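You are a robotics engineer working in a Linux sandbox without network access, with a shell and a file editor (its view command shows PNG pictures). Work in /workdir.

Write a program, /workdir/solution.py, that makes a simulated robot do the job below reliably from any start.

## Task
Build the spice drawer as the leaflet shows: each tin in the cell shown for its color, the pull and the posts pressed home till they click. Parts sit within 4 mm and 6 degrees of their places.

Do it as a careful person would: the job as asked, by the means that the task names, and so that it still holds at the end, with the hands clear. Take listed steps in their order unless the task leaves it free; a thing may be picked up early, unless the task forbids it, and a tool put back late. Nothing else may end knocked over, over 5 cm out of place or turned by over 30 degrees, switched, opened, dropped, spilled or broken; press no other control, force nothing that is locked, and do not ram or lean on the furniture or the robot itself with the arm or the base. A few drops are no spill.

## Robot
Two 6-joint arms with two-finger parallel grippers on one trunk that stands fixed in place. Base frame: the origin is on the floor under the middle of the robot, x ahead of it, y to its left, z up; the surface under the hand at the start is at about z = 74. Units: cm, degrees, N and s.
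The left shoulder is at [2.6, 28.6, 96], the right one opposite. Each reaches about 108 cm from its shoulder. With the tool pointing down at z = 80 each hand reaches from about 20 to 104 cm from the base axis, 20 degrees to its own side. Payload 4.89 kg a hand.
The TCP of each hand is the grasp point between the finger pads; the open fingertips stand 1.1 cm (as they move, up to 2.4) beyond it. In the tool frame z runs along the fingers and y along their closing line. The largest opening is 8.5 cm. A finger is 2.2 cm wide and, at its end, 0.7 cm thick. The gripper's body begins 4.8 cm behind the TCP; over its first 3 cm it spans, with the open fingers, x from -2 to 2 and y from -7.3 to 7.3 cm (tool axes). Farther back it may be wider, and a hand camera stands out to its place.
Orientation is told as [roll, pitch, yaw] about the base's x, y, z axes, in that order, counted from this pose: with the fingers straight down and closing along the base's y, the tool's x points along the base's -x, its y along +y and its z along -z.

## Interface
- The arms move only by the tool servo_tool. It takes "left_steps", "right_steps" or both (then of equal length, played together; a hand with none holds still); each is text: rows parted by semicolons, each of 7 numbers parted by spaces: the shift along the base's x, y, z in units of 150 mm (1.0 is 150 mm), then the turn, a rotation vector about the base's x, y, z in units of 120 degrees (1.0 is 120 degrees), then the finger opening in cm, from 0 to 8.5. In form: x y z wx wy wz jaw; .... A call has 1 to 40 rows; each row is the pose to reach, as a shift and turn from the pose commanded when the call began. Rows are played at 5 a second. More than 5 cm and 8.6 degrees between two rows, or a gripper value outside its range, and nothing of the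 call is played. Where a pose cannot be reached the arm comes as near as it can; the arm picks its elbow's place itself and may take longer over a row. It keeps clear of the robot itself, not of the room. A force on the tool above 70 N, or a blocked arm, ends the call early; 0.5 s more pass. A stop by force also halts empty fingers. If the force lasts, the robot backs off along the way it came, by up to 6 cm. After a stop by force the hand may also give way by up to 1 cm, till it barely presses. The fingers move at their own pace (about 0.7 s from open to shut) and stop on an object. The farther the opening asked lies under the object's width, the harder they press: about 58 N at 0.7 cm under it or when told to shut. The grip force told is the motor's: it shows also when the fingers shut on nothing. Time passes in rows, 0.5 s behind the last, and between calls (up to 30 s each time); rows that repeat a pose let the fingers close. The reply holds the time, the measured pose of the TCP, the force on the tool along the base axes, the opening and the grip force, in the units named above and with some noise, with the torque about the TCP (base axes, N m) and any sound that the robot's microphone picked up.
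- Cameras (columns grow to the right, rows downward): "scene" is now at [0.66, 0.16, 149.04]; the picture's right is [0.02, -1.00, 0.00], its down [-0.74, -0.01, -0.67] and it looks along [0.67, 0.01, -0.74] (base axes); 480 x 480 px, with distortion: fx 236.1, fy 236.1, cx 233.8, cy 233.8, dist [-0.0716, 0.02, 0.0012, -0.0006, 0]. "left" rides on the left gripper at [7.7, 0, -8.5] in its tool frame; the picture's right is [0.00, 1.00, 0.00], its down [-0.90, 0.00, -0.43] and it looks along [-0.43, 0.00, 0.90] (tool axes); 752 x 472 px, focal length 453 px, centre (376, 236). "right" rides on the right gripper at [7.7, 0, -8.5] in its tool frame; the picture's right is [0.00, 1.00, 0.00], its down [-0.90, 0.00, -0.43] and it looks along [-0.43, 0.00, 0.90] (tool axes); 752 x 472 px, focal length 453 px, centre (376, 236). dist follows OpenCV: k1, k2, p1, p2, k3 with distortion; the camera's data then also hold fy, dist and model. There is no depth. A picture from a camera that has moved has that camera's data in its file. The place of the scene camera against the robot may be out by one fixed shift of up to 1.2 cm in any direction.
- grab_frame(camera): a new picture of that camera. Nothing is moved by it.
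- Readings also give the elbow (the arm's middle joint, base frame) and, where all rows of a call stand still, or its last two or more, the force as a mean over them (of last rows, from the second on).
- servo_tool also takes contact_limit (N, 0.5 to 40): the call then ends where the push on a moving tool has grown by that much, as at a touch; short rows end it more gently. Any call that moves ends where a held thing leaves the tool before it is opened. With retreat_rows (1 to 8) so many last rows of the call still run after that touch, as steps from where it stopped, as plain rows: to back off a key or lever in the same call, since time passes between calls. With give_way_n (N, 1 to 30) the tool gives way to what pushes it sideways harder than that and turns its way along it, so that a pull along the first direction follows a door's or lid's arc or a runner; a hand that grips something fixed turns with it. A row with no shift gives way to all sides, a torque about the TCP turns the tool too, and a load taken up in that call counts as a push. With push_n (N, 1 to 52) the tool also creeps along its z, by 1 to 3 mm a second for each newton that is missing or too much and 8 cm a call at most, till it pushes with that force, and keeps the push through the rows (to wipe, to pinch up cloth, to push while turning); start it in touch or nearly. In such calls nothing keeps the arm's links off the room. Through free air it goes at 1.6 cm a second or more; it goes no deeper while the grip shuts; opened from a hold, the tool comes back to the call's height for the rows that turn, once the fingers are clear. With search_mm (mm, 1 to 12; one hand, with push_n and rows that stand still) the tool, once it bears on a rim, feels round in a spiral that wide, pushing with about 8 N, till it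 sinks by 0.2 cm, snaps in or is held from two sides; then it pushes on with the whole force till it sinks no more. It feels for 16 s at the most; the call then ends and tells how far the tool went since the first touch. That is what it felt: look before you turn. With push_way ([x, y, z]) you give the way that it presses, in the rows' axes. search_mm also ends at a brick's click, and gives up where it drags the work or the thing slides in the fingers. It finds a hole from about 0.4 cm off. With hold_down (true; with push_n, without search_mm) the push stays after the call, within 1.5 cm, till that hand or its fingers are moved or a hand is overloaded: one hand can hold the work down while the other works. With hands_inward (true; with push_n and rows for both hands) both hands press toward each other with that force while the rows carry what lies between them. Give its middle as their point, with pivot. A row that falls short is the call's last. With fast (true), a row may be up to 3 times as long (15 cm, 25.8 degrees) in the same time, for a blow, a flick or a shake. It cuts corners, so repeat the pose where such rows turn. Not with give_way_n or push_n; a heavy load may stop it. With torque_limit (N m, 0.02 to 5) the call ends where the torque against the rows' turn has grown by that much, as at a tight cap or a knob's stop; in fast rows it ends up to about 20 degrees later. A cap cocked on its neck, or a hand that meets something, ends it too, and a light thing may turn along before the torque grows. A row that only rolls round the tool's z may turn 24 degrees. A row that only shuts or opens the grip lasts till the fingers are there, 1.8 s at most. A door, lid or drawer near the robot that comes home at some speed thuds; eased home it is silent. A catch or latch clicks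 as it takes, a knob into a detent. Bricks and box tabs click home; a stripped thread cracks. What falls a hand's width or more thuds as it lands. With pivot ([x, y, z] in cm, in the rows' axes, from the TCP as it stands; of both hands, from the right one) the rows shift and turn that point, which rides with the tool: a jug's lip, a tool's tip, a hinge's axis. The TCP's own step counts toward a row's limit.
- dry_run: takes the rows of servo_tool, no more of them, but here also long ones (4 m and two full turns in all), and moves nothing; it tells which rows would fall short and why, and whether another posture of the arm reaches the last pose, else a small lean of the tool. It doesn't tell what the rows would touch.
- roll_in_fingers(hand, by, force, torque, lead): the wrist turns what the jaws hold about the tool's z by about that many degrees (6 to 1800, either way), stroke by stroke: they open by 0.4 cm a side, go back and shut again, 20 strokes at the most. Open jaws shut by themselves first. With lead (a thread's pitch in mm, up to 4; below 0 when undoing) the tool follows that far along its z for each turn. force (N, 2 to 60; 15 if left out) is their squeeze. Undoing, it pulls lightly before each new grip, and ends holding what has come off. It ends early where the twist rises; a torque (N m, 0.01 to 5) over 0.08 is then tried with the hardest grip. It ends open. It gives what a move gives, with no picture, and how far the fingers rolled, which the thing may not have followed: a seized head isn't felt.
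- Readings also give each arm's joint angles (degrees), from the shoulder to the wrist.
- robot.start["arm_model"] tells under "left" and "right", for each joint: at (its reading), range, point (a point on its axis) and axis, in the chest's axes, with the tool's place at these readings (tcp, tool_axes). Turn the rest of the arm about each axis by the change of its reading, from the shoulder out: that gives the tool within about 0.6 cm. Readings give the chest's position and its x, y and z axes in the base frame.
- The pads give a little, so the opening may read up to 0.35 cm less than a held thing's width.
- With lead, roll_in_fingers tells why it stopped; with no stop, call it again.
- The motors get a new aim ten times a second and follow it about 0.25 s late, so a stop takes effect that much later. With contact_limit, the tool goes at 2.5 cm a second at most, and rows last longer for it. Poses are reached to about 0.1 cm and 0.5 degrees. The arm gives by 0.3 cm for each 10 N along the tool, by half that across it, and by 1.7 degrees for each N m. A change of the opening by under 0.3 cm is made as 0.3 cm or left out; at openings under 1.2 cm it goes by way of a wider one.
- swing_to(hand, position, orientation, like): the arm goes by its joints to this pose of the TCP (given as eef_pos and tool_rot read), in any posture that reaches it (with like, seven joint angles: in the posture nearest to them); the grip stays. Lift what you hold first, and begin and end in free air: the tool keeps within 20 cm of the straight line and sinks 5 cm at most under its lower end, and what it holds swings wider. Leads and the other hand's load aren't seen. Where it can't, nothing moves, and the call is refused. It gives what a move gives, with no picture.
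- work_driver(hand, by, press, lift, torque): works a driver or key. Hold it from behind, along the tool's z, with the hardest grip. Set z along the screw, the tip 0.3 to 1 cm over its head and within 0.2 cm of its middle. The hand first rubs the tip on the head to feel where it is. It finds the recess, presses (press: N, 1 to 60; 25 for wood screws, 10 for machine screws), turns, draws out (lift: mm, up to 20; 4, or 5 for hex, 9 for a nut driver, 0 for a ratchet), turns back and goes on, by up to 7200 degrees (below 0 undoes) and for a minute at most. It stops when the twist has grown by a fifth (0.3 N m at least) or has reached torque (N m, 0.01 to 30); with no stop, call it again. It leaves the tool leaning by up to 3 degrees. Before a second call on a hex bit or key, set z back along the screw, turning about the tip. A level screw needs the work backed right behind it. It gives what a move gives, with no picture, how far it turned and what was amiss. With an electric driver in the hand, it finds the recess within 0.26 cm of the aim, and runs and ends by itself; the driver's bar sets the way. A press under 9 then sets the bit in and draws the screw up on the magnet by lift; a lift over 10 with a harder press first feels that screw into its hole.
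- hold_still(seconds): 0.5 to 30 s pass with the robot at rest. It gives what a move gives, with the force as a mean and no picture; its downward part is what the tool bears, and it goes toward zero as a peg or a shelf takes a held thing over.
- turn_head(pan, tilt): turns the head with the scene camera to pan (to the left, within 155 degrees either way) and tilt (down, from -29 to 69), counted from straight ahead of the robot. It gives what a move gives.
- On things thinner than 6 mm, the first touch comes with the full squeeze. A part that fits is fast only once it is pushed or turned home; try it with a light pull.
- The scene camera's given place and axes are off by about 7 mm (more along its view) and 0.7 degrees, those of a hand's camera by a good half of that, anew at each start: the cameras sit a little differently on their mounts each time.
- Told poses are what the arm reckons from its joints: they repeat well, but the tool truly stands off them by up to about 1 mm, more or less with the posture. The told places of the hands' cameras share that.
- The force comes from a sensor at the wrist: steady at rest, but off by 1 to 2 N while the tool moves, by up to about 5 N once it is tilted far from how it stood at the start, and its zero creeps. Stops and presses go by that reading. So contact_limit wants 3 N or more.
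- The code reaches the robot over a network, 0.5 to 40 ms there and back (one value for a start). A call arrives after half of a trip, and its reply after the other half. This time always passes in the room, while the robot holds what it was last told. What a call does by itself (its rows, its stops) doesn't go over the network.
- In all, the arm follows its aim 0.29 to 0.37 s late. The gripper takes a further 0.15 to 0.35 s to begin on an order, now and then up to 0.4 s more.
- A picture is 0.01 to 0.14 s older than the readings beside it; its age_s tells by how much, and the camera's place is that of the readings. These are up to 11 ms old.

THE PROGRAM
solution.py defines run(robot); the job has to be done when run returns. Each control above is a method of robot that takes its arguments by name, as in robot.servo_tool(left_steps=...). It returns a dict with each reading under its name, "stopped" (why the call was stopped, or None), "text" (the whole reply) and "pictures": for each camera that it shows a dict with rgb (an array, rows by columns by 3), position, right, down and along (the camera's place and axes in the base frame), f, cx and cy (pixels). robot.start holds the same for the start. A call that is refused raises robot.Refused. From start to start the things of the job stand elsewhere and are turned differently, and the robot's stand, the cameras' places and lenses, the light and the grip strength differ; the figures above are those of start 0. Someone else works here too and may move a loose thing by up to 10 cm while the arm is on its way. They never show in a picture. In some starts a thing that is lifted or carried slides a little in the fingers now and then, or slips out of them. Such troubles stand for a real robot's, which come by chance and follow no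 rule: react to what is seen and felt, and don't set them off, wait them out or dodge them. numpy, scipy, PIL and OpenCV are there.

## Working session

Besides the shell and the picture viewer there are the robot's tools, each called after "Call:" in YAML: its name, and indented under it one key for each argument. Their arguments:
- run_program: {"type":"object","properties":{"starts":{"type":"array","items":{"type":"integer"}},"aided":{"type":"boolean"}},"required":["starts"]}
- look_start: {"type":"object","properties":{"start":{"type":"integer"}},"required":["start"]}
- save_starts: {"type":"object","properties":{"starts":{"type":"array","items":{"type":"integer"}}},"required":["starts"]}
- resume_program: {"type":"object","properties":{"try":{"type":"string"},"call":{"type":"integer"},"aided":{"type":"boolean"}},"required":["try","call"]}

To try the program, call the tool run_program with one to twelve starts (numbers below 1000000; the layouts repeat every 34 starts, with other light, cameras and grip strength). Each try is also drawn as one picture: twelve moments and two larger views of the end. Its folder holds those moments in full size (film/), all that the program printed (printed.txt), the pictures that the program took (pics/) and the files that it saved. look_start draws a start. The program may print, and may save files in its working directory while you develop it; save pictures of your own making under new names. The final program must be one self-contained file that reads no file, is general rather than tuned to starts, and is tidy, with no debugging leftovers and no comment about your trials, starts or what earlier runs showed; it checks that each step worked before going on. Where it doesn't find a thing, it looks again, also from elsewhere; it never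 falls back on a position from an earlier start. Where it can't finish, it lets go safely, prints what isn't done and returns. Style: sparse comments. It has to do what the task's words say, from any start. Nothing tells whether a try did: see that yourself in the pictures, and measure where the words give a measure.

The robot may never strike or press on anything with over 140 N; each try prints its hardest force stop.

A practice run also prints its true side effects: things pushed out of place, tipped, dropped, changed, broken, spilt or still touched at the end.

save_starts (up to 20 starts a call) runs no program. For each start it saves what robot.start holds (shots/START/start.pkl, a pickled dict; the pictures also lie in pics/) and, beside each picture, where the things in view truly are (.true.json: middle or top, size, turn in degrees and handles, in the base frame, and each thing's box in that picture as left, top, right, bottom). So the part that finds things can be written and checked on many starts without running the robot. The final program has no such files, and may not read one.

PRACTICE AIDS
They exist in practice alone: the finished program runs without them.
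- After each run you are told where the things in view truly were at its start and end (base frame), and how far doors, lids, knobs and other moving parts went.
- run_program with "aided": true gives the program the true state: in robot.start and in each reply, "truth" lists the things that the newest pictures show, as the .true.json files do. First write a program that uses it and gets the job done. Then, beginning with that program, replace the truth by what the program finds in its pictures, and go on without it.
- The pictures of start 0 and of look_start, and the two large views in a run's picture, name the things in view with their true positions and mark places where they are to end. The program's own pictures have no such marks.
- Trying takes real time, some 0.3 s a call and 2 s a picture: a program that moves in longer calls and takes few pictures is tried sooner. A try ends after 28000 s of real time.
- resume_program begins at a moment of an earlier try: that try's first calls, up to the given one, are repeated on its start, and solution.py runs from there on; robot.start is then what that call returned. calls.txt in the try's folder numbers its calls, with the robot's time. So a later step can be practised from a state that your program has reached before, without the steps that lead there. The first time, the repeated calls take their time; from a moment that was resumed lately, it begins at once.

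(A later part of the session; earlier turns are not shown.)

```bash
cd /workdir && ls && ls dev src && wc -l src/*.py && cat build.sh dev/ed.py && cat src/10_geom.py src/20_parts.py
```

```text
build.sh
dev
pics
runs
shots
solution.py
src
start0
tmp
tools_montage.py
dev:
data.py
drop.py
ed.py
exp1.py
exp2.py
exp3.py
fake.py
falls.py
lg.sh
m1.py
m2.py
m3.py
m4.py
mini.py
mk_sights.py
pics.py
plot_layouts.py
quiet.py
reach.py
show.py
slip.py
t_cal.py
t_col.py
t_d0.py
t_d1.py
t_falls.py
t_find.py
t_h2.py
t_hunt.py
t_ih.py
t_l2.py
t_leaf.py
t_ov.py
t_plan.py
t_pull.py
t_rescue.py
t_s.py
t_s2.py
t_scan.py
t_sight.py
t_table.py
t_way.py
t_way2.py
t_x.py
t_x2.py
tb.py
trace.py
truth.py
vis0.py

src:
10_geom.py
20_parts.py
30_vision.py
35_hunt.py
40_arm.py
50_plan.py
60_bench.py
70_job.py
   140 src/10_geom.py
   145 src/20_parts.py
   385 src/30_vision.py
   132 src/35_hunt.py
   190 src/40_arm.py
   156 src/50_plan.py
   303 src/60_bench.py
   524 src/70_job.py
  1975 total
#!/bin/bash
# usage: build.sh extra-files...
cd /workdir
for f in src/*.py "$@"; do cat $f; echo; echo; done | python3 -c "import sys;print(sys.stdin.read().rstrip())" > solution.py
def sub(path, old, new):
    s=open(path).read(); assert s.count(old)==1, (path, s.count(old), old); open(path,'w').write(s.replace(old,new))
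def between(path, a, b, new):
    s=open(path).read(); i=s.index(a); j=s.index(b,i) if b else len(s); open(path,'w').write(s[:i]+new+s[j:])
G,P,V,H,A,L,B,J=['/workdir/src/%s.py'%n for n in ('10_geom','20_parts','30_vision','35_hunt','40_arm','50_plan','60_bench','70_job')]
"""Builds the spice drawer: dividers, front, pull, tins, posts and rails, in the leaflet's order.

Units are cm, degrees and N. Poses are 4 x 4 matrices in the base frame. A part's frame lies in the
middle of its top face, with x along its length.
"""
import contextlib
import copy
import itertools
from functools import lru_cache

import cv2
import numpy as np
from scipy.optimize import linear_sum_assignment
from scipy.spatial.distance import cdist
from scipy.spatial.transform import Rotation

TABLE_Z = 74.0
DOWN = np.diag([-1.0, 1.0, -1.0, 1.0])


class Trouble(Exception):
    """A step did not work."""


def pose(p=(0, 0, 0), yaw=0.0, pitch=0.0, roll=0.0):
    a, b, c = np.radians([yaw, pitch, roll])
    ca, sa, cb, sb, cc, sc = np.cos(a), np.sin(a), np.cos(b), np.sin(b), np.cos(c), np.sin(c)
    return np.array([[ca * cb, ca * sb * sc - sa * cc, ca * sb * cc + sa * sc, p[0]],
                     [sa * cb, sa * sb * sc + ca * cc, sa * sb * cc - ca * sc, p[1]],
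                     [-sb, cb * sc, cb * cc, p[2]],
                     [0, 0, 0, 1.0]])


def angles(T):
    """Yaw, pitch and roll of a pose."""
    return np.degrees([np.arctan2(T[1, 0], T[0, 0]), np.arcsin(np.clip(-T[2, 0], -1, 1)),
                       np.arctan2(T[2, 1], T[2, 2])])


def tool(p, yaw=0.0, pitch=0.0, roll=0.0):
    return pose(p, yaw, pitch, roll) @ DOWN


def inv(T):
    out = np.eye(4)
    out[:3, :3] = T[:3, :3].T
    out[:3, 3] = -T[:3, 3] @ T[:3, :3]
    return out


def apply(T, points):
    return np.asarray(points) @ T[:3, :3].T + T[:3, 3]


def shifted(T, by):
    out = T.copy()
    out[:3, 3] += by
    return out


def raised(T, height):
    return shifted(T, (0, 0, height))


def backed(T, by):
    """A tool pose moved as nearly upward as the plane of the pads allows."""
    way = np.array([0, 0, 1]) - T[2, 1] * T[:3, 1]
    return shifted(T, by * way / np.linalg.norm(way))


def twist(v):
    """The pose for a shift v[:3] and a rotation vector v[3:6]."""
    out = np.eye(4)
    out[:3, :3] = cv2.Rodrigues(np.radians(np.asarray(v[3:6], float)))[0]
    out[:3, 3] = v[:3]
    return out


def untwist(T):
    return np.r_[T[:3, 3], np.degrees(cv2.Rodrigues(T[:3, :3])[0][:, 0])]


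def blend(A, B, k):
    return B if k == 1 else A @ twist(k * untwist(inv(A) @ B))


def gap(A, B):
    """Distance and angle between two poses."""
    cosine = (np.sum(A[:3, :3] * B[:3, :3]) - 1) / 2
    return np.linalg.norm(A[:3, 3] - B[:3, 3]), np.degrees(np.arccos(np.clip(cosine, -1, 1)))


def wrap(angle, period=360.0):
    return (angle + period / 2) % period - period / 2


def block(x, y, z):
    """A solid from its three ranges: middle, half sizes and whether it is round."""
    ranges = np.sort(np.array([x, y, z], float))
    return np.r_[ranges.mean(1), np.ptp(ranges, axis=1) / 2, 0]


def rod(radius, z, at=(0, 0)):
    return np.r_[at, np.mean(z), radius, radius, abs(z[1] - z[0]) / 2, 1]


class Solids:
    """Blocks and upright rods, each set with its own pose."""

    def __init__(self, placed):
        rows = np.array([s for _, solids in placed for s in solids]).reshape(-1, 7)
        self.frames = np.array([F for T, solids in placed for F in [inv(T)] * len(solids)]).reshape(-1, 4, 4)
        self.frames[:, :3, 3] -= rows[:, :3]
        self.half, self.round = rows[:, 3:6], rows[:, 6] > 0

    def local(self, points):
        return points @ self.frames[:, :3, :3].transpose(0, 2, 1) + self.frames[:, None, :3, 3]

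    def distance(self, points):
        q = np.abs(self.local(points))
        q[self.round, :, 0] = np.hypot(q[self.round, :, 0], q[self.round, :, 1])
        q[self.round, :, 1] = 0
        q -= self.half[:, None]
        x, y, z = q[..., 0], q[..., 1], q[..., 2]
        outside = np.sqrt(np.maximum(x, 0) ** 2 + np.maximum(y, 0) ** 2 + np.maximum(z, 0) ** 2)
        return (outside + np.minimum(np.maximum(np.maximum(x, y), z), 0)).min(0, initial=np.inf)

    def hides(self, eye, points, shrink=0.03):
        """Which of the points can't be seen from the eye."""
        origin = self.local(eye[None])
        ray = self.local(points) - origin
        ray[np.abs(ray) < 1e-9] = 1e-9
        half = self.half[:, None] - shrink
        ends = np.stack([(-half - origin) / ray, (half - origin) / ray])
        enter, leave = ends.min(0), ends.max(0)
        o, r = origin[self.round, :, :2], ray[self.round, :, :2]
        a, b, c = (r * r).sum(2), (o * r).sum(2), (o * o).sum(2) - half[self.round, :, 0] ** 2
        root = np.sqrt(np.maximum(b * b - a * c, 0))
        enter[self.round, :, 0], leave[self.round, :, 0] = (-b - root) / a, (-b + root) / a
        return (np.maximum(enter.max(2), 0) < np.minimum(leave.min(2), 1)).any(0)
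# ---------------------------------------------------------------- shapes of the parts

def loop(points):
    return list(zip(points, points[1:] + points[:1]))


def rectangle(x, y, z=0.0):
    return loop([(x[0], y[0], z), (x[1], y[0], z), (x[1], y[1], z), (x[0], y[1], z)])


def ring(radius, z=0.0, at=(0, 0)):
    n = int(8 + 6 * radius)
    turns, radius = np.arange(n) * 2 * np.pi / n, radius / np.cos(np.pi / n) ** 0.75
    return loop([(at[0] + radius * np.cos(a), at[1] + radius * np.sin(a), z) for a in turns])


def plate(outline, half, swap=False):
    """The edges of an outline (x, z) drawn out along y, or along x with swap."""
    faces = [[(s * half, u, z) if swap else (u, s * half, z) for u, z in outline] for s in (1, -1)]
    return loop(faces[0]) + loop(faces[1]) + list(zip(*faces))


def notches(places, z, depth):
    way = np.sign(depth)
    cut = [(0.55, 0), (0.35, 0.4 * way), (0.35, depth)]
    return [(x + s * u, z + v) for x in places for s in (-1, 1) for u, v in cut[::-s]]


class Shape:
    """Solids to keep clear of and edges to look for; top is the top's height over the table at the start."""

    def __init__(self, name, top, solids, edges, colour, period=180):
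        self.name, self.top, self.solids, self.colour, self.period = name, top, solids, colour, period
        pieces = []
        for a, b in np.array(edges, float):
            steps = np.linspace(a, b, int(np.linalg.norm(b - a) / 0.9) + 2)
            pieces += zip(steps, steps[1:])
        self.edges = np.array(pieces)
        rows = np.array(solids)
        self.low, self.high = (rows[:, :3] - rows[:, 3:6]).min(0), (rows[:, :3] + rows[:, 3:6]).max(0)
        self.middle, size = (self.low + self.high) / 2, self.high - self.low
        self.reverse = pose(yaw=180) if period == 360 else pose((0, 0, self.low[2]), roll=180)
        self.lever = np.hypot(np.roll(size, 1), np.roll(size, 2)) / 2

    def outline(self, eye):
        """The edges with the sides of the rods, as seen from a point in the part's frame."""
        out = [self.edges]
        for x, y, z, radius, _, half, is_rod in self.solids:
            away = np.hypot(eye[0] - x, eye[1] - y)
            if is_rod and away > 1.2 * radius:
                for a in np.arctan2(eye[1] - y, eye[0] - x) + np.array([1, -1]) * np.arccos(radius / away):
                    steps = np.linspace((0, 0, -half), (0, 0, half), int(2 * half / 0.6) + 2)
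                    steps += (x + radius * np.cos(a), y + radius * np.sin(a), z)
                    out.append(np.stack([steps[:-1], steps[1:]], 1))
        return np.concatenate(out)


COLUMNS, ROWS = (-6.6, 0.0, 6.6), (-3.3, 3.3)
HOLES = [(x, y) for y in (-10.4, 10.4) for x in (-11.0, 11.0)]


def box_shape():
    def wall(half, across, places):
        slots = [(p + s * 0.34, across + d) for p in places for s, d in ((-1, 0), (-1, 0.5), (1, 0.5), (1, 0))]
        return [(-half, across)] + slots

    side, end = wall(12.9, 9.6, COLUMNS), wall(9.6, 12.9, ROWS)
    inner = side + [(v, -u) for u, v in end]
    inner += [(-x, -y) for x, y in inner]
    edges = rectangle((-14.5, 14.5), (-11.2, 11.2)) + loop([(x, y, 0) for x, y in inner])
    edges += [((x, y, 0), (x, y, -3.5)) for x, y in inner if (abs(x) == 12.9) != (abs(y) == 9.6)]
    solids = [block((-14.5, 14.5), (-11.5, 11.5), (-6.2, -5.4))]
    for s in (1, -1):
        solids += [block((-14.5, 14.5), (9.6 * s, 11.2 * s), (-6.2, 0)), block((12.9 * s, 14.5 * s), (-11.2, 11.2), (-6.2, 0)),
                   block((-15.5, -15.0), (6.2 * s, 7.8 * s), (-4.9, -0.9))]
        edges += rectangle((-15.5, -15.0), (6.2 * s, 7.8 * s), -0.9)
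    for hole in HOLES:
        edges += ring(0.43, 0, hole)
    return Shape("box", 6.2, solids, edges, "wood", 360)


def divider_shape(name, half, colour, above=(), below=()):
    outline = ([(-half, -5.0), (-half, 0)] + notches(above, 0, -2.7) + [(half, 0), (half, -5.0), (half - 0.2, -5.4)]
               + notches(below, -5.4, 2.7)[::-1] + [(0.2 - half, -5.4)])
    solids = []
    for places, z in ((above, (-2.7, 0)), (below, (-5.4, -2.7))):
        ends = [-half] + [x + s * 0.45 for x in places for s in (-1, 1)] + [half]
        solids += [block(ends[k:k + 2], (-0.3, 0.3), z) for k in range(0, len(ends), 2)]
    return Shape(name, 6.0, solids + [block((-half, half), (-0.3, 0.3), (-2.8, -2.6))], plate(outline, 0.3), colour)


def front_shape():
    outline = [(-12.5, -12), (-12.5, 0), (-4.6, 0), (-4.6, -0.3), (4.6, -0.3), (4.6, 0), (12.5, 0), (12.5, -12)]
    slots = [((x + u, 0.9, -11.5), (x + u, 0.9, -6.6)) for x in (-7, 7) for u in (-0.375, 0.375)]
    solids = [block((-12.5, 12.5), (-0.9, 0.9), (-12, -0.3))]
    solids += [block((4.6 * s, 12.5 * s), (-0.9, 0.9), (-0.5, 0)) for s in (1, -1)]
    return Shape("front", 12.6, solids, plate(outline, 0.9) + slots, "white", 360)


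def pull_shape():
    legs = [(-1.9, -1.65, -1.0), (-0.51, -0.26, -1.85), (1.65, 1.9, -1.85)]
    outline = [p for a, b, z in legs for p in ((a, -0.25), (a, z), (b, z), (b, -0.25))][1:-1] + [(1.9, 0), (-1.9, 0)]
    solids = [block((-4.5, 4.5), (-1.9, 1.9), (-0.25, 0))] + [block((-4.5, 4.5), (a, b), (z, 0)) for a, b, z in legs]
    return Shape("pull", 1.85, solids, plate(outline, 4.5, swap=True), "gold", 360)


TABLE = Shape("table", 0, [block((-35, 35), (-60, 60), (-4, 0))], rectangle((-35, 35), (-60, 60)), None)
BOX, FRONT, PULL = box_shape(), front_shape(), pull_shape()
LONG = divider_shape("long divider", 13.35, "walnut", above=COLUMNS)
SHORT = divider_shape("short divider", 10.05, "cherry", below=ROWS)
TINS = {colour: Shape(colour + " tin", 7.8, [rod(2.8, (-7.8, 0))], ring(2.8) + ring(2.8, -1.2) + ring(2.55, -7.8), colour, 0)
        for colour in ("blue", "yellow", "green", "red")}
POST = Shape("post", 7.2, [rod(0.3, (-1.2, 0)), rod(0.7, (-4.8, -1.2)), rod(0.39, (-6.0, -4.8))],
             ring(0.18) + ring(0.7, -1.2) + ring(0.7, -4.8), "black", 0)
POST_RACK = Shape("post rack", 2.4, [block((-8, 8), (-2.4, 2.4), (-2.4, 0))], rectangle((-8, 8), (-2.4, 2.4)), "wood")
RAIL = Shape("rail", 2.6, [block((-12.5, 12.5), (-0.7, 0.7), (-1, 0))],
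             plate([(-12.5, -1), (-12.5, 0), (12.5, 0), (12.5, -1)], 0.7) + ring(0.35, 0, (11, 0)) + ring(0.35, 0, (-11, 0)),
             "metal")


def rest_shape(shape, x, y, height):
    """The rest that a part stands in, in the part's frame: a thin base with a comb across each end."""
    floor = -shape.top
    return [block((-x, x), (-y, y), (floor, floor + 0.6))] + [block((s * (x - 1.9), s * x), (-y, y), (floor, floor + height))
                                                              for s in (1, -1)]


RESTS = {LONG: rest_shape(LONG, 9.7, 2.2, 2.4), SHORT: rest_shape(SHORT, 7.5, 2.2, 2.4),
         FRONT: rest_shape(FRONT, 10, 2.9, 2.6), RAIL: rest_shape(RAIL, 7.7, 2.0, 2.0)}


def on_sheet(u, v):
    """A point of the leaflet, which leans back by 30 degrees, from the middle of its lower edge."""
    return v * 0.5, -u, v * 0.866


def sheet_shape(*outlines):
    edges = [edge for points in outlines for edge in loop([on_sheet(*p) for p in points])]
    return Shape("leaflet", 0.5, [block((5, 6), (0, 1), (0, 1))], edges, "white")


PLAN_OUTLINE = [(14.5, 1.45), (14.5, 7.7), (6.5, 7.7), (6.5, 8.0), (6.05, 8.0), (6.05, 5.8), (5.6, 5.8), (5.6, 3.35),
                (6.05, 3.35), (6.05, 1.15), (6.5, 1.15), (6.5, 1.45)]
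PLAN, LEAFLET = sheet_shape(PLAN_OUTLINE), sheet_shape(PLAN_OUTLINE, [(-21.07, 0), (21.07, 0), (21.07, 29.7), (-21.07, 29.7)])
CELLS = [(x, y) for x in (-9.9, -3.3, 3.3, 9.9) for y in (-6.6, 0.0, 6.6)]
```

```bash
cd /workdir && cat src/30_vision.py src/35_hunt.py
```

```text
# ---------------------------------------------------------------- cameras

MOUNT = pose((7.69, 0, -8.47), 90, 0, -25.5)


def camera_pose(picture):
    u, _, v = np.linalg.svd(np.array([picture["right"], picture["down"], picture["along"]]).T)
    T = pose(picture["position"])
    T[:3, :3] = u @ v
    return T


def find_table(picture):
    """The pose of the green table top in a picture of the scene camera."""
    log = np.log(cv2.GaussianBlur(picture["rgb"].astype(np.float32), (0, 0), 1.0) + 6)
    green = log[..., 1] - 0.8 * log[..., 0] - 0.2 * log[..., 2]
    green = np.clip(green - np.median(green), -0.02, 0.12)
    grid = np.stack(np.broadcast_arrays(np.arange(20.0, 150)[:, None], np.arange(-110.0, 110), TABLE_Z), -1)
    k1, k2, p1, p2, k3 = picture["dist"]
    best = (-np.inf, None)
    for yaw in range(-80, 81):
        seen = apply(inv(camera_pose(picture)) @ pose(yaw=yaw), grid)
        x, y = np.moveaxis(seen[..., :2] / np.maximum(seen[..., 2:], 1), -1, 0)
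        r2 = x * x + y * y
        gain = 1 + k1 * r2 + k2 * r2 ** 2 + k3 * r2 ** 3
        u = (x * gain + 2 * p1 * x * y + p2 * (r2 + 2 * x * x)) * picture["f"] + picture["cx"] - 0.5
        v = (y * gain + p1 * (r2 + 2 * y * y) + 2 * p2 * x * y) * picture["fy"] + picture["cy"] - 0.5
        flat = cv2.remap(green, u.astype(np.float32), v.astype(np.float32), cv2.INTER_LINEAR)
        inner, top, outer = (cv2.boxFilter(flat, -1, (121 + d, 71 + d), normalize=False, borderType=cv2.BORDER_CONSTANT)
                             for d in (-12, 0, 12))
        score = 4.25 * top - 2 * inner - 2 * outer
        if score.max() > best[0]:
            best = score.max(), pose(yaw=yaw) @ pose(grid[np.unravel_index(score.argmax(), score.shape)])
    return best[1]


class Camera:
    """A hand's camera: the bias of its told pose against the tool's, and a correction (shift, turn, focal length in %)."""

    def __init__(self, start, name):
        model = start["arm_model"][name]
        hand = pose(np.add(start["chest position"], model["tcp"]))
        hand[:3, :3] = Rotation.from_matrix(np.transpose(model["tool_axes"])).as_matrix()
        self.name, self.error, self.tone = name, np.zeros(7), None
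        told, eye = camera_pose(start["pictures"][name]), hand @ MOUNT
        self.bias_turn, self.bias_shift = eye[:3, :3] @ told[:3, :3].T, eye[:3, 3] - told[:3, 3]

    def hand(self, picture):
        eye = shifted(camera_pose(picture), self.bias_shift)
        eye[:3, :3] = self.bias_turn @ eye[:3, :3]
        return eye @ inv(MOUNT)


def finger_blocks(jaw):
    tip, half = fingertip(jaw), jaw / 2
    return [block((-x, x), (s * (half + a), s * (half + b)), (tip - c, tip - d)) for s in (1, -1)
            for x, a, b, c, d in ((1.3, -0.1, 1.1, 2.0, -0.2), (1.3, -0.1, 1.8, 4.5, 0.8), (1.7, 0.0, 4.5, 7.5, 3.0))]


class View:
    """A picture of a hand's camera."""

    def __init__(self, picture, camera, jaw):
        self.camera, self.fingers = camera, finger_blocks(jaw)
        self.hand = camera.hand(picture)
        self.image = cv2.GaussianBlur(picture["rgb"].astype(np.float32), (0, 0), 0.8)
        self.told_focal, self.centre = picture["f"], np.array([picture["cx"], picture["cy"]]) - 0.5
        self.size = np.array(self.image.shape[1::-1])
        self.tone = camera.tone

    @property
    def eye(self):
        return self.hand @ MOUNT @ twist(self.camera.error)

    @property
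    def focal(self):
        return self.told_focal * (1 + self.camera.error[6] / 100)

    def project(self, points):
        seen = apply(inv(self.eye), points)
        return seen[..., :2] / np.maximum(seen[..., 2:], 0.5) * self.focal + self.centre

    def at(self, pixels, image=None):
        grid = pixels.astype(np.float32).reshape(len(pixels), -1, 2)
        values = cv2.remap(self.image if image is None else image, grid, None, cv2.INTER_LINEAR)
        return values.reshape(pixels.shape[:-1] + values.shape[2:])

    def mask(self):
        """1 where the fingers leave the picture free."""
        free = np.pad(np.ones(self.size[::-1] - 12, np.float32), 6)
        for solid in self.fingers:
            corners = solid[:3] + (solid[3:6] + 0.2) * list(itertools.product((1, -1), repeat=3))
            cv2.fillConvexPoly(free, cv2.convexHull(self.project(apply(self.hand, corners)).astype(np.int32)), 0)
        return free

    def shows(self, points, around=()):
        pixels = self.project(points)
        seen = np.all((pixels > 5) & (pixels < self.size - 6), axis=1)
        seen[seen] = ~Solids([(self.hand, self.fingers), *around]).hides(self.eye[:3, 3], points[seen])
        return seen


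def pixel_moves(view, T, points, directions):
    """How far a part's points move along these picture directions with its pose and the camera's correction."""
    relative = inv(view.eye) @ T
    seen = apply(relative, points)
    radial = np.sum(directions * seen[:, :2], axis=1) / seen[:, 2]
    push = np.c_[directions, -radial] * view.focal / seen[:, 2:]
    local = push @ relative[:3, :3]
    return np.c_[local, np.radians(np.cross(points, local)), -push, -np.radians(np.cross(seen, push)), radial * view.focal / 100]


class Edges:
    """A shape's visible edges in a view: how they move with its pose, and the contrast found across them."""

    def __init__(self, view, shape, T, around, reach=np.zeros(6)):
        edges = shape.outline(apply(inv(T), view.eye[:3, 3]))
        ends = view.project(apply(T, edges))
        keep = np.linalg.norm(ends[:, 1] - ends[:, 0], axis=1) > 2
        keep[keep] = view.shows(apply(T, edges[keep].mean(1)), [(T, shape.solids), *around])
        self.points, ends = edges[keep].mean(1), ends[keep]
        along = ends[:, 1] - ends[:, 0]
        normal = along[:, ::-1] * (-1, 1) / np.linalg.norm(along, axis=1, keepdims=True)
        self.moves = pixel_moves(view, T, self.points, normal)[:, :6]
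        self.span = int(min(90, 7 + (np.abs(self.moves) @ reach).max(initial=0)))
        self.offsets = np.arange(-self.span, self.span + 0.1, 0.5)
        self.slope = self.strength = np.zeros((0, len(self.offsets)), np.float32)
        self.pixels = view.project(apply(T, self.points))
        if len(ends):
            spots = ends[:, None, 0] + along[:, None] * np.linspace(0.12, 0.88, 7)[:, None]
            across = np.arange(-self.span - 1, self.span + 1.1, 0.5)[:, None]
            pixels = spots[:, :, None] + normal[:, None, None] * across
            colours = view.at(np.clip(pixels, 0, view.size - 1)).mean(1)
            self.slope = np.linalg.norm(colours[:, 4:] - colours[:, :-4], axis=2)
            sharp = np.maximum(self.slope - cv2.blur(self.slope, (17, 1)), 0)
            self.strength = sharp ** 2 / (sharp ** 2 + (1.5 + 0.03 * colours[:, 2:-2].mean(2)) ** 2)

    def peaks(self, within):
        """The offset of the nearest strong edge, and how much it counts."""
        slope = self.slope
        top = (slope[:, 1:-1] >= slope[:, :-2]) & (slope[:, 1:-1] > slope[:, 2:])
        worth = top * self.strength[:, 1:-1] * slope[:, 1:-1] ** 0.5 * np.exp(-(self.offsets[1:-1] / within) ** 2)
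        rows, k = np.arange(len(slope)), worth.argmax(1) + 1
        a, b, c = slope[rows, k - 1], slope[rows, k], slope[rows, k + 1]
        offset = self.offsets[k] + 0.25 * np.clip((a - c) / np.minimum(a - 2 * b + c, -1e-6), -1, 1)
        return offset, self.strength[rows, k] * top[rows, k - 1] * (np.abs(offset) < 2 * within)

    def match(self):
        offset, weight = self.peaks(1.2)
        return weight * np.exp(-(offset / 1.2) ** 2)


def best_shift(sets, reach, start):
    """The change of pose within reach that lays the most edges on contrast, by a beam search.

    The edges were taken with the change start already made.
    """
    span = max(e.span for e in sets)
    strength = np.concatenate([np.pad(e.strength, ((0, 0), (2 * (span - e.span) + 1,) * 2)) for e in sets])
    moves = np.concatenate([e.moves for e in sets])
    scaled = moves * reach
    weights = np.sum(scaled @ np.linalg.inv(scaled.T @ scaled + 10 * np.eye(6)) * scaled, axis=1)
    weights = np.clip(weights / max(weights.mean(), 1e-9), 0.5, 5)
    thin = slice(None, None, len(moves) // 500 + 1)
    strength, moves, weights = strength[thin], moves[thin], weights[thin]
    gain, half, cells = (weights @ moves ** 4 / weights.sum()) ** 0.25, reach.copy(), np.zeros((1, 6))
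    while True:
        k = np.argmax(half * gain)
        done = half[k] * gain[k] < 0.5
        if not done:
            half[k] /= 2
            cells = np.r_[cells - half[k] * np.eye(6)[k], cells + half[k] * np.eye(6)[k]]
        if done or len(cells) > 2000:
            width = 2 * int(1.2 * np.linalg.norm(half * gain)) + 1
            wide = cv2.blur(cv2.dilate(strength, np.ones((1, width), np.uint8)), (width, 1))
            wide[:, [0, -1]] = 0
            index = np.clip(2 * ((cells - start) @ moves.T + span) + 1.5, 0, wide.shape[1] - 1).astype(int)
            score = wide[np.arange(len(moves)), index] @ weights
            score *= 1 - 0.04 * np.sum((cells / np.maximum(reach, 1e-6)) ** 2, axis=1)
            cells = cells[np.argsort(-score)[:1000]]
        if done:
            return cells[0]


def solve(moves, offsets, weights, mean, spread, scale):
    """Robust least squares with a prior; gives the step and its covariance."""
    step, prior = np.zeros(len(mean)), 1 / np.maximum(spread, 1e-6) ** 2
    for width in (3 * scale, 2 * scale, scale, scale):
        w = weights / (1 + ((offsets - moves @ step) / width) ** 2) / 0.6 ** 2
        covariance = np.linalg.inv((moves.T * w) @ moves + np.diag(prior))
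        step = covariance @ ((moves.T * w) @ offsets + prior * mean)
    return step, covariance


class Fit:
    """A shape's pose in some views, searched within reach (shifts and turns in its own frame) of a guess."""

    def __init__(self, shape, guess, views, reach, around=(), spread=None):
        reach = np.array(reach, float)
        spread = reach if spread is None else np.array(spread, float)
        self.pose, self.quality, self.seen, self.doubt = guess, 0.0, 0, spread
        self.match, total = np.zeros(0), np.zeros(6)
        for _ in range(2):
            sets = [Edges(v, shape, guess @ twist(total), around, reach + np.abs(total)) for v in views]
            views = [v for v, e in zip(views, sets) if len(e.points)]
            if sum(len(e.points) for e in sets) < 6:
                return
            total = best_shift(sets, reach, total)
        for within in (2.5, 1.8, 1.4, 0):
            self.pose = guess @ twist(total)
            sets = [Edges(v, shape, self.pose, around) for v in views]
            if within:
                offsets, weights = np.concatenate([e.peaks(within) for e in sets], axis=1)
                step, covariance = solve(np.concatenate([e.moves for e in sets]), offsets, weights, -total, spread, within / 3)
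                total = total + step
        self.match = np.concatenate([e.match() for e in sets])
        self.seen, self.quality = len(self.match), self.match.sum() / max(len(self.match), 1)
        self.doubt = np.sqrt(np.diag(covariance))


def calibrate(camera, box, views, around):
    """Corrects the camera from views of the box out of several directions; gives the box's pose and the views used."""
    spread = np.array([3, 3, 0.15, 0.03, 0.03, 5, 0.4, 0.4, 0.8, 0.5, 0.5, 0.5, 0.6])
    level = box
    for reach in ((2.0, 2.0, 2.4, 0.8, 0.8, 3), (0.6, 0.6, 0.4, 0.2, 0.2, 1)):
        fits = [(v, Fit(BOX, box, [v], reach, around)) for v in views]
        found = [(v, Edges(v, BOX, f.pose, around)) for v, f in fits if f.seen > 100 and f.quality > 0.55]
        for _ in range(3 if found else 0):
            rows = []
            for view, edges in found:
                off = edges.pixels - view.project(apply(box, edges.points))
                for axis in np.eye(2):
                    moves = pixel_moves(view, box, edges.points, np.tile(axis, (len(off), 1)))
                    rows.append(np.c_[moves, off @ axis, np.full(len(off), 0.1)])
            rows = np.concatenate(rows)
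            mean = -np.r_[untwist(inv(level) @ box), camera.error]
            step = solve(rows[:, :13], rows[:, 13], rows[:, 14], mean, spread, 2.0)[0]
            box, camera.error = box @ twist(step), camera.error + step[6:]
    return box, [v for v, _ in found]


# ---------------------------------------------------------------- finding things

# Mean and spread of log(R / G), log(B / G) and log(G), counted from the table's colour.
COLOURS = {"red": ((1.4, 0.0, -0.4), (0.4, 0.16, 0.8)), "yellow": ((0.48, -1.12, 0.65), (0.13, 0.3, 0.6)),
           "blue": ((-0.34, 0.68, 0.0), (0.18, 0.24, 0.8)), "green": ((-0.35, -0.55, 0.1), (0.16, 0.22, 0.8)),
           "metal": ((0.23, 0.08, 1.0), (0.09, 0.09, 0.7)), "black": ((0.17, 0.18, -1.7), (0.25, 0.25, 0.6)),
           "wood": ((0.34, -0.17, 0.75), (0.12, 0.12, 0.6)), "walnut": ((0.63, -0.22, -0.55), (0.15, 0.15, 0.7)),
           "cherry": ((0.57, -0.4, 0.0), (0.13, 0.15, 0.65)), "white": ((0.21, 0.06, 0.75), (0.08, 0.09, 0.6)),
           "gold": ((0.56, -1.2, -0.15), (0.14, 0.28, 0.7))}


def tones(rgb):
    log = np.log(rgb + 4)
    return np.stack([log[..., 0] - log[..., 1], log[..., 2] - log[..., 1], log[..., 1]], -1)


def table_tone(view, table):
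    spots = apply(table, [(x, y, 0) for x in range(-33, 34, 2) for y in range(-58, 59, 2)])
    found = tones(view.at(view.project(spots[view.shows(spots)])[:, None])[:, 0])
    return np.median(found[found[:, 0] <= np.quantile(found[:, 0], 0.45)], axis=0)


def likeness(view, colour, rgb):
    """How much these pixels of a view look like the colour, with the table's green as the measure of the light."""
    mean, spread = np.array(COLOURS[colour], np.float32)
    return np.exp(-0.25 * np.sum(((tones(rgb) - view.tone - mean) / spread) ** 2, axis=-1))


@lru_cache(maxsize=None)
def top_face(shape):
    """Points on a shape's top face and just beside it."""
    solids = Solids([(np.eye(4), shape.solids)])
    xs, ys = (np.linspace(-h - 0.9, h + 0.9, 2 * int(h / 0.3) + 7) for h in shape.high[:2])
    points = np.array([(x, y, -0.1 if shape is not FRONT else -0.35) for x in xs for y in ys])
    away = solids.distance(points)
    pick = np.random.default_rng(0).permutation
    return pick(points[away < -0.04])[:40], pick(points[(away > 0.55) & (away < 0.95)])[:50]


def scan(shape, views, area, half, count):
    """The likeliest poses of an upright shape within a rectangle, by the edges and the colour of its top."""
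    cell, bins = 0.3, 12
    pad = int(np.linalg.norm(shape.high[:2]) / cell) + 8
    xs, ys = (np.arange(-pad - int(h / cell), pad + int(h / cell) + 1) * cell for h in half)
    plane = raised(area, TABLE_Z + shape.top - area[2, 3])
    grid = apply(plane, np.stack(np.broadcast_arrays(xs[:, None], ys, 0), -1))
    edges, colour = np.zeros((bins, *grid.shape[:2]), np.float32), np.zeros(grid.shape[:2], np.float32)
    hull, weight = np.ones_like(colour), np.full_like(colour, 0.15)
    for view in views:
        pixels = view.project(grid)
        valid = view.at(pixels, view.mask()) > 0.99
        if not valid.any():
            continue
        flat = view.at(pixels, cv2.GaussianBlur(view.image, (0, 0), 1.0))
        like, flat = likeness(view, shape.colour, flat), np.log(flat + 12)
        dx, dy = cv2.Sobel(flat, -1, 0, 1, scale=0.125), cv2.Sobel(flat, -1, 1, 0, scale=0.125)
        xx, xy, yy = (dx * dx).sum(2), (dx * dy).sum(2), (dy * dy).sum(2)
        size = (xx + yy) / (xx + yy + 0.12 ** 2) * valid
        angle = 0.5 * np.arctan2(2 * xy, xx - yy)
        for k in range(bins):
            edges[k] += size * np.cos(angle - k * np.pi / bins) ** 8
        colour += like * valid
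        hull = np.where(valid, np.minimum(hull, like), hull)
        weight += valid
    edges = np.array([cv2.GaussianBlur(e / weight, (0, 0), 0.6) for e in edges])
    colour, hull = colour / weight, hull * (weight > 1)
    rim = shape.edges[np.all(shape.edges[..., 2] > -0.35, axis=1) & (np.abs(np.diff(shape.edges[..., 2])[:, 0]) < 0.01)]
    rim = rim[::len(rim) // 70 + 1]
    along = np.arctan2(*(rim[:, 1] - rim[:, 0]).T[1::-1])
    inside, beside = top_face(shape)

    def total(maps, points, turn):
        index = np.rint(apply(turn, points)[:, :2] / cell).astype(int) + pad
        return sum(m[i:i + len(xs) - 2 * pad, j:j + len(ys) - 2 * pad] for m, (i, j) in zip(maps, index)) / len(points)

    best, yaws = np.full((len(xs) - 2 * pad, len(ys) - 2 * pad), -np.inf, np.float32), 0
    for yaw in np.arange(0, 180 if shape.period else 1, 2.5):
        turn = pose(yaw=yaw)
        facing = np.rint((along + np.radians(yaw + 90)) / np.pi * bins).astype(int) % bins
        score = (1.5 * total((edges[k] for k in facing), rim.mean(1), turn) + total(itertools.repeat(colour), inside, turn)
                 - total(itertools.repeat(hull), beside, turn))
        best, yaws = np.maximum(best, score), np.where(score > best, yaw, yaws)
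    i, j = np.nonzero(best == cv2.dilate(best, np.ones((11, 11), np.uint8)))
    order = np.argsort(-best[i, j])[:count]
    return [(plane @ pose((xs[a + pad], ys[b + pad], 0), yaws[a, b]), best[a, b]) for a, b in zip(i[order], j[order])]


def colour_share(shape, T, views, around):
    points, found = apply(T, top_face(shape)[0]), [np.zeros(3)]
    for view in views:
        seen = points[view.shows(points, around)]
        if len(seen):
            found.append(likeness(view, shape.colour, view.at(view.project(seen)[:, None])[:, 0]))
    return np.concatenate(found).mean()


def which_way(shape, T, views, around):
    """Of a pose and its reverse, the one that the shape's one-sided edges speak for, and how clearly."""
    middles = apply(shape.reverse, shape.edges.mean(1))
    poses, votes = (T, T @ shape.reverse), [0.0, 0.0]
    for (k, turned), view in itertools.product(enumerate(poses), views):
        edges = Edges(view, shape, turned, around)
        votes[k] += np.sum(edges.match()[cdist(edges.points, middles).min(1) > 0.12] - 0.35)
    return poses[np.argmax(votes)], abs(votes[0] - votes[1])


def find(shape, count, views, area, half, others):
    """Up to count poses of a shape that lie apart from the other things and from each other."""
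    around, found = [(t.pose, t.shape.solids) for t in others], []
    for guess, score in scan(shape, views, area, half, 2 * count + 4):
        fit = Fit(shape, guess, views, (0.8, 0.8, 0, 0, 0, 3 * bool(shape.period)), around)
        colour = colour_share(shape, fit.pose, views, around)
        if fit.quality > 0.22 and colour > 0.12 and fit.quality + colour > 0.7:
            found.append((score + 1.5 * fit.quality + colour, fit.pose))
    poses = []
    for _, T in sorted(found, key=lambda f: -f[0]):
        footing = apply(T, top_face(shape)[0] * (1, 1, 0)) * (1, 1, 0) + (0, 0, TABLE_Z + 1.2)
        taken = around + [(P, [block((-x, x), (-y - 1, y + 1), (-shape.top, 0))]) for P in poses for x, y, _ in [shape.high]]
        if len(poses) < count and Solids(taken).distance(footing).min() > 0.2:
            poses.append(T)
    return poses


def find_leaflet(views, table, around):
    guesses = [table @ pose((x, y, LEAFLET.top), yaw) for x in (6, 10, 14, 18) for y in range(-15, 16, 6) for yaw in (-5, 5)]
    fits = [Fit(LEAFLET, T, views, (2.5, 3.5, 0.2, 0, 0, 5), around) for T in guesses]
    best = max(fits, key=lambda f: f.quality * min(f.seen, 100))
    return best.pose if best.quality > 0.4 else None


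def read_plan(view, leaflet):
    """The cell of each tin in the leaflet's view from above, or None if that isn't plain."""
    fit = Fit(PLAN, leaflet, [view], (0.6, 0.6, 0.2, 0, 0, 0))
    spots = np.array([[on_sheet(10.52 + 0.274 * (x + u), 4.58 + 0.274 * (y + v)) for u in (-1, 0, 1) for v in (-1, 0, 1)]
                      for x, y in CELLS])
    spots = apply(fit.pose, spots)
    if fit.quality < 0.6 or not view.shows(spots[:, 4]).all():
        return None
    found = tones(view.at(view.project(spots)).mean(1))
    red, blue, light = (found - np.median(found, axis=0)).T
    signs = {"red": red - np.abs(blue) / 2, "green": -red - np.maximum(blue, 0), "blue": blue,
             "yellow": light / 2 - blue - np.abs(red) / 2}
    plan = {colour: CELLS[np.argmax(sign)] for colour, sign in signs.items() if np.ptp(np.sort(sign)[-2:]) > 0.12}
    return plan if len(set(plan.values())) == 4 else None
# ---------------------------------------------------------------- finding a fallen part

@lru_cache(maxsize=None)
def core_and_shell(shape):
    """Points well inside a shape and points just outside it."""
    points = np.random.default_rng(0).uniform(shape.low - 1, shape.high + 1, (20000, 3))
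    away = Solids([(np.eye(4), shape.solids)]).distance(points)
    return points[away < -0.1][:50], points[(away > 0.6) & (away < 1)][:70]


class Cloud:
    """A grid over an area: how much its points look like a colour, and how far they are from the known things."""

    def __init__(self, colour, views, area, half, around, cell=0.4):
        self.cell, self.corner = cell, np.array([-half[0], -half[1], -cell])
        xs, ys, zs = (np.arange(a, b, cell) for a, b in zip(self.corner, (*half, 14)))
        maps = [np.dstack([likeness(v, colour, v.image) ** (0.4 if colour == "gold" else 1), v.mask()]) for v in views]
        self.mean, self.least, self.gap = np.zeros((3, len(xs), len(ys), len(zs)), np.float32)
        for k, z in enumerate(zs):
            grid = apply(area, np.stack(np.broadcast_arrays(xs[:, None], ys, z), -1))
            like, valid = np.moveaxis([v.at(v.project(grid), m) for v, m in zip(views, maps)], -1, 0)
            valid = valid > 0.99
            self.mean[..., k] = (like * valid).sum(0) / (valid.sum(0) + 0.5)
            self.least[..., k] = np.where(valid, like, 1).min(0) * valid.any(0)
            likely = cv2.dilate(self.mean[..., k], np.ones((3, 3), np.uint8)) > 0.15
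            self.gap[..., k] = z
            self.gap[..., k][likely] = np.minimum(z, Solids(around).distance(grid[likely]))
        self.mean[self.gap < -0.15] = -1

    def at(self, grid, places, turns, points):
        index = np.rint((places[:, None] + points @ turns.transpose(0, 2, 1) - self.corner) / self.cell).astype(int)
        return grid[tuple(np.clip(index, 0, np.subtract(grid.shape, 1)).T)]

    def score(self, shape, places, turns):
        """How well the shape fills the colour at these poses of its middle, and rests on something."""
        core, shell = (points - shape.middle for points in core_and_shell(shape))
        afloat = np.maximum(self.at(self.gap, places, turns, core).min(0) - 0.6, 0)
        return (self.at(self.mean, places, turns, core).mean(0) - self.at(self.least, places, turns, shell).mean(0)
                - 0.1 * afloat - 0.02 * places[:, 2])

    def climb(self, shape, level, count):
        """Poses that score well, from many random ones; with level, only those that lie square on a face."""
        random, weights = np.random.default_rng(0), np.maximum(self.mean, 0).ravel().astype(float) ** 3 + 1e-9
        spots = random.choice(len(weights), 20000, p=weights / weights.sum())
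        places = self.corner + self.cell * np.transpose(np.unravel_index(spots, self.mean.shape))
        euler = random.uniform(0, 360, (len(places), 3))
        euler[:, 1:] -= level * (euler[:, 1:] % 90)
        turns = Rotation.from_euler("ZYX", euler, degrees=True).as_matrix()
        keep = np.argsort(-self.score(shape, places, turns))[:250]
        places, turns, size = places[keep], turns[keep], (shape.high - shape.low) / 2
        for spread in np.geomspace(1, 0.06, 25):
            shift, tilt = random.normal(0, spread, (2, 24, len(keep), 3)) * (random.uniform(0, 1, (2, 24, len(keep), 3)) < 0.6)
            shift[0] = tilt[0] = 0
            tilt = tilt[..., :1] * turns[:, 2] * 2 / size.max() if level else tilt * 2 / shape.lever
            places = (places + np.einsum("nij,knj->kni", turns, shift * (0.5 + size / 3))).reshape(-1, 3)
            turns = np.tile(turns, (24, 1, 1)) @ Rotation.from_rotvec(tilt.reshape(-1, 3)).as_matrix()
            scores = self.score(shape, places, turns).reshape(24, -1)
            best = scores.argmax(0) * len(keep) + np.arange(len(keep))
            places, turns = places[best], turns[best]
        return distinct(shape, [np.r_[np.c_[turns[k], places[k] - turns[k] @ shape.middle], [[0, 0, 0, 1]]]
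                                for k in np.argsort(-scores.max(0))], count)


def distinct(shape, poses, count):
    """The first of the poses that don't fill nearly the same space as an earlier one."""
    kept, bounds = [], [block(*zip(shape.low, shape.high))]
    for T in poses:
        points = apply(T, core_and_shell(shape)[0])
        if len(kept) < count and all(Solids([(P, bounds)]).distance(points).max() > 0.35 for P in kept):
            kept.append(T)
    return kept


def attitudes(shape, T):
    """A pose and those that fill about the same space the other ways up and round."""
    rolls = (0, 45, 90, 135) if shape is RAIL else (0, 180)
    return [T @ pose(shape.middle, yaw, 0, roll) @ pose(-shape.middle)
            for yaw in (0, 180)[:1 + (shape.period == 360)] for roll in rolls]


def colour_fill(shape, T, views, around):
    points, found = apply(T, core_and_shell(shape)[0]), [np.zeros(3)]
    for view in views:
        seen = points[view.shows(points, around)]
        if len(seen):
            found.append(likeness(view, shape.colour, view.at(view.project(seen)[:, None])[:, 0]))
    return np.concatenate(found).mean()


def find_fallen(shape, views, area, half, around, likely=()):
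    """The best pose of a shape in any attitude, and how well it fits the pictures and rests on something."""
    reach = np.r_[0.8, 0.8, 0.8, np.minimum(np.degrees(0.9 / shape.lever), 20) * (1, 1, bool(shape.period))]
    support, random = Solids(around + [(area, [block((-99, 99), (-99, 99), (-9, 0))])]), np.random.default_rng(0)
    twins = Solids([(P, solids) for P, solids in around if solids is shape.solids])

    def refined(T, scale=1.0):
        points = apply(T, core_and_shell(shape)[0])
        close = [(P, solids) for P, solids in around if gap(P, T)[0] < 32]
        near = sorted(views, key=lambda v: gap(v.eye, T)[0] - 25 * v.shows(points, close).mean())[:3]
        fit = Fit(shape, T, near, scale * reach, close)
        afloat = support.distance(apply(fit.pose, shape.edges[:, 0])).min()
        own = np.mean(twins.distance(apply(fit.pose, core_and_shell(shape)[0])) > 0.1)
        return (fit.match.sum() / (fit.seen + 15) * min(1, 5 * colour_fill(shape, fit.pose, near, close)) * own
                / (1 + (afloat / 1.2) ** 2)), fit.pose

    cloud, found = Cloud(shape.colour, views, area, half, around), []
    guesses = [area @ T for level in (True, False) for T in cloud.climb(shape, level, 16 if shape is POST else 6)]
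    guesses = [T for guess in [*likely, *guesses] for T in attitudes(shape, guess)]
    for count in (6, 4, 3, 2, 1):
        found = sorted(found + [refined(T) for T in guesses], key=lambda f: -f[0])
        best = [T for P in distinct(shape, [T for _, T in found], count) for T in attitudes(shape, P)]
        guesses = best + [T @ twist(random.normal(0, 1, 6) * reach * (1 + shape.lever[2] / 6, 1, 1, 1, 1, 1)) for T in best]
    return max(found[0], refined(found[0][1], 0.3), key=lambda f: f[0])


def squared(shape, T):
    """A found pose set square where it nearly is so, and on the table or in its rest where it is nearly there."""
    middle, axis = apply(T, shape.middle), T[:3, 2]
    if not shape.period:
        T = pose((0, 0, 0), np.degrees(np.arctan2(axis[1], axis[0])), np.degrees(np.arccos(np.clip(axis[2], -1, 1))))
    k = np.abs(T[2, :3]).argmax()
    turn = np.cross(T[:3, k] * np.sign(T[2, k]), (0, 0, 1))
    flat = np.linalg.norm(turn @ T[:3, :3] * shape.lever) < 0.45
    if flat:
        T = twist(np.r_[0, 0, 0, np.degrees(turn)]) @ T
    if shape is RAIL and T[2, 2] < -0.5:
        T = T @ pose(roll=180)
    height = (shape.high - shape.low)[k] / 2
    levels = TABLE_Z + np.array([height, shape.top - height if T[2, 2] > 0.9 else height])
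    if flat and np.abs(levels - middle[2]).min() < 0.4:
        middle[2] = levels[np.abs(levels - middle[2]).argmin()]
    return shifted(T, middle - apply(T, shape.middle))
```

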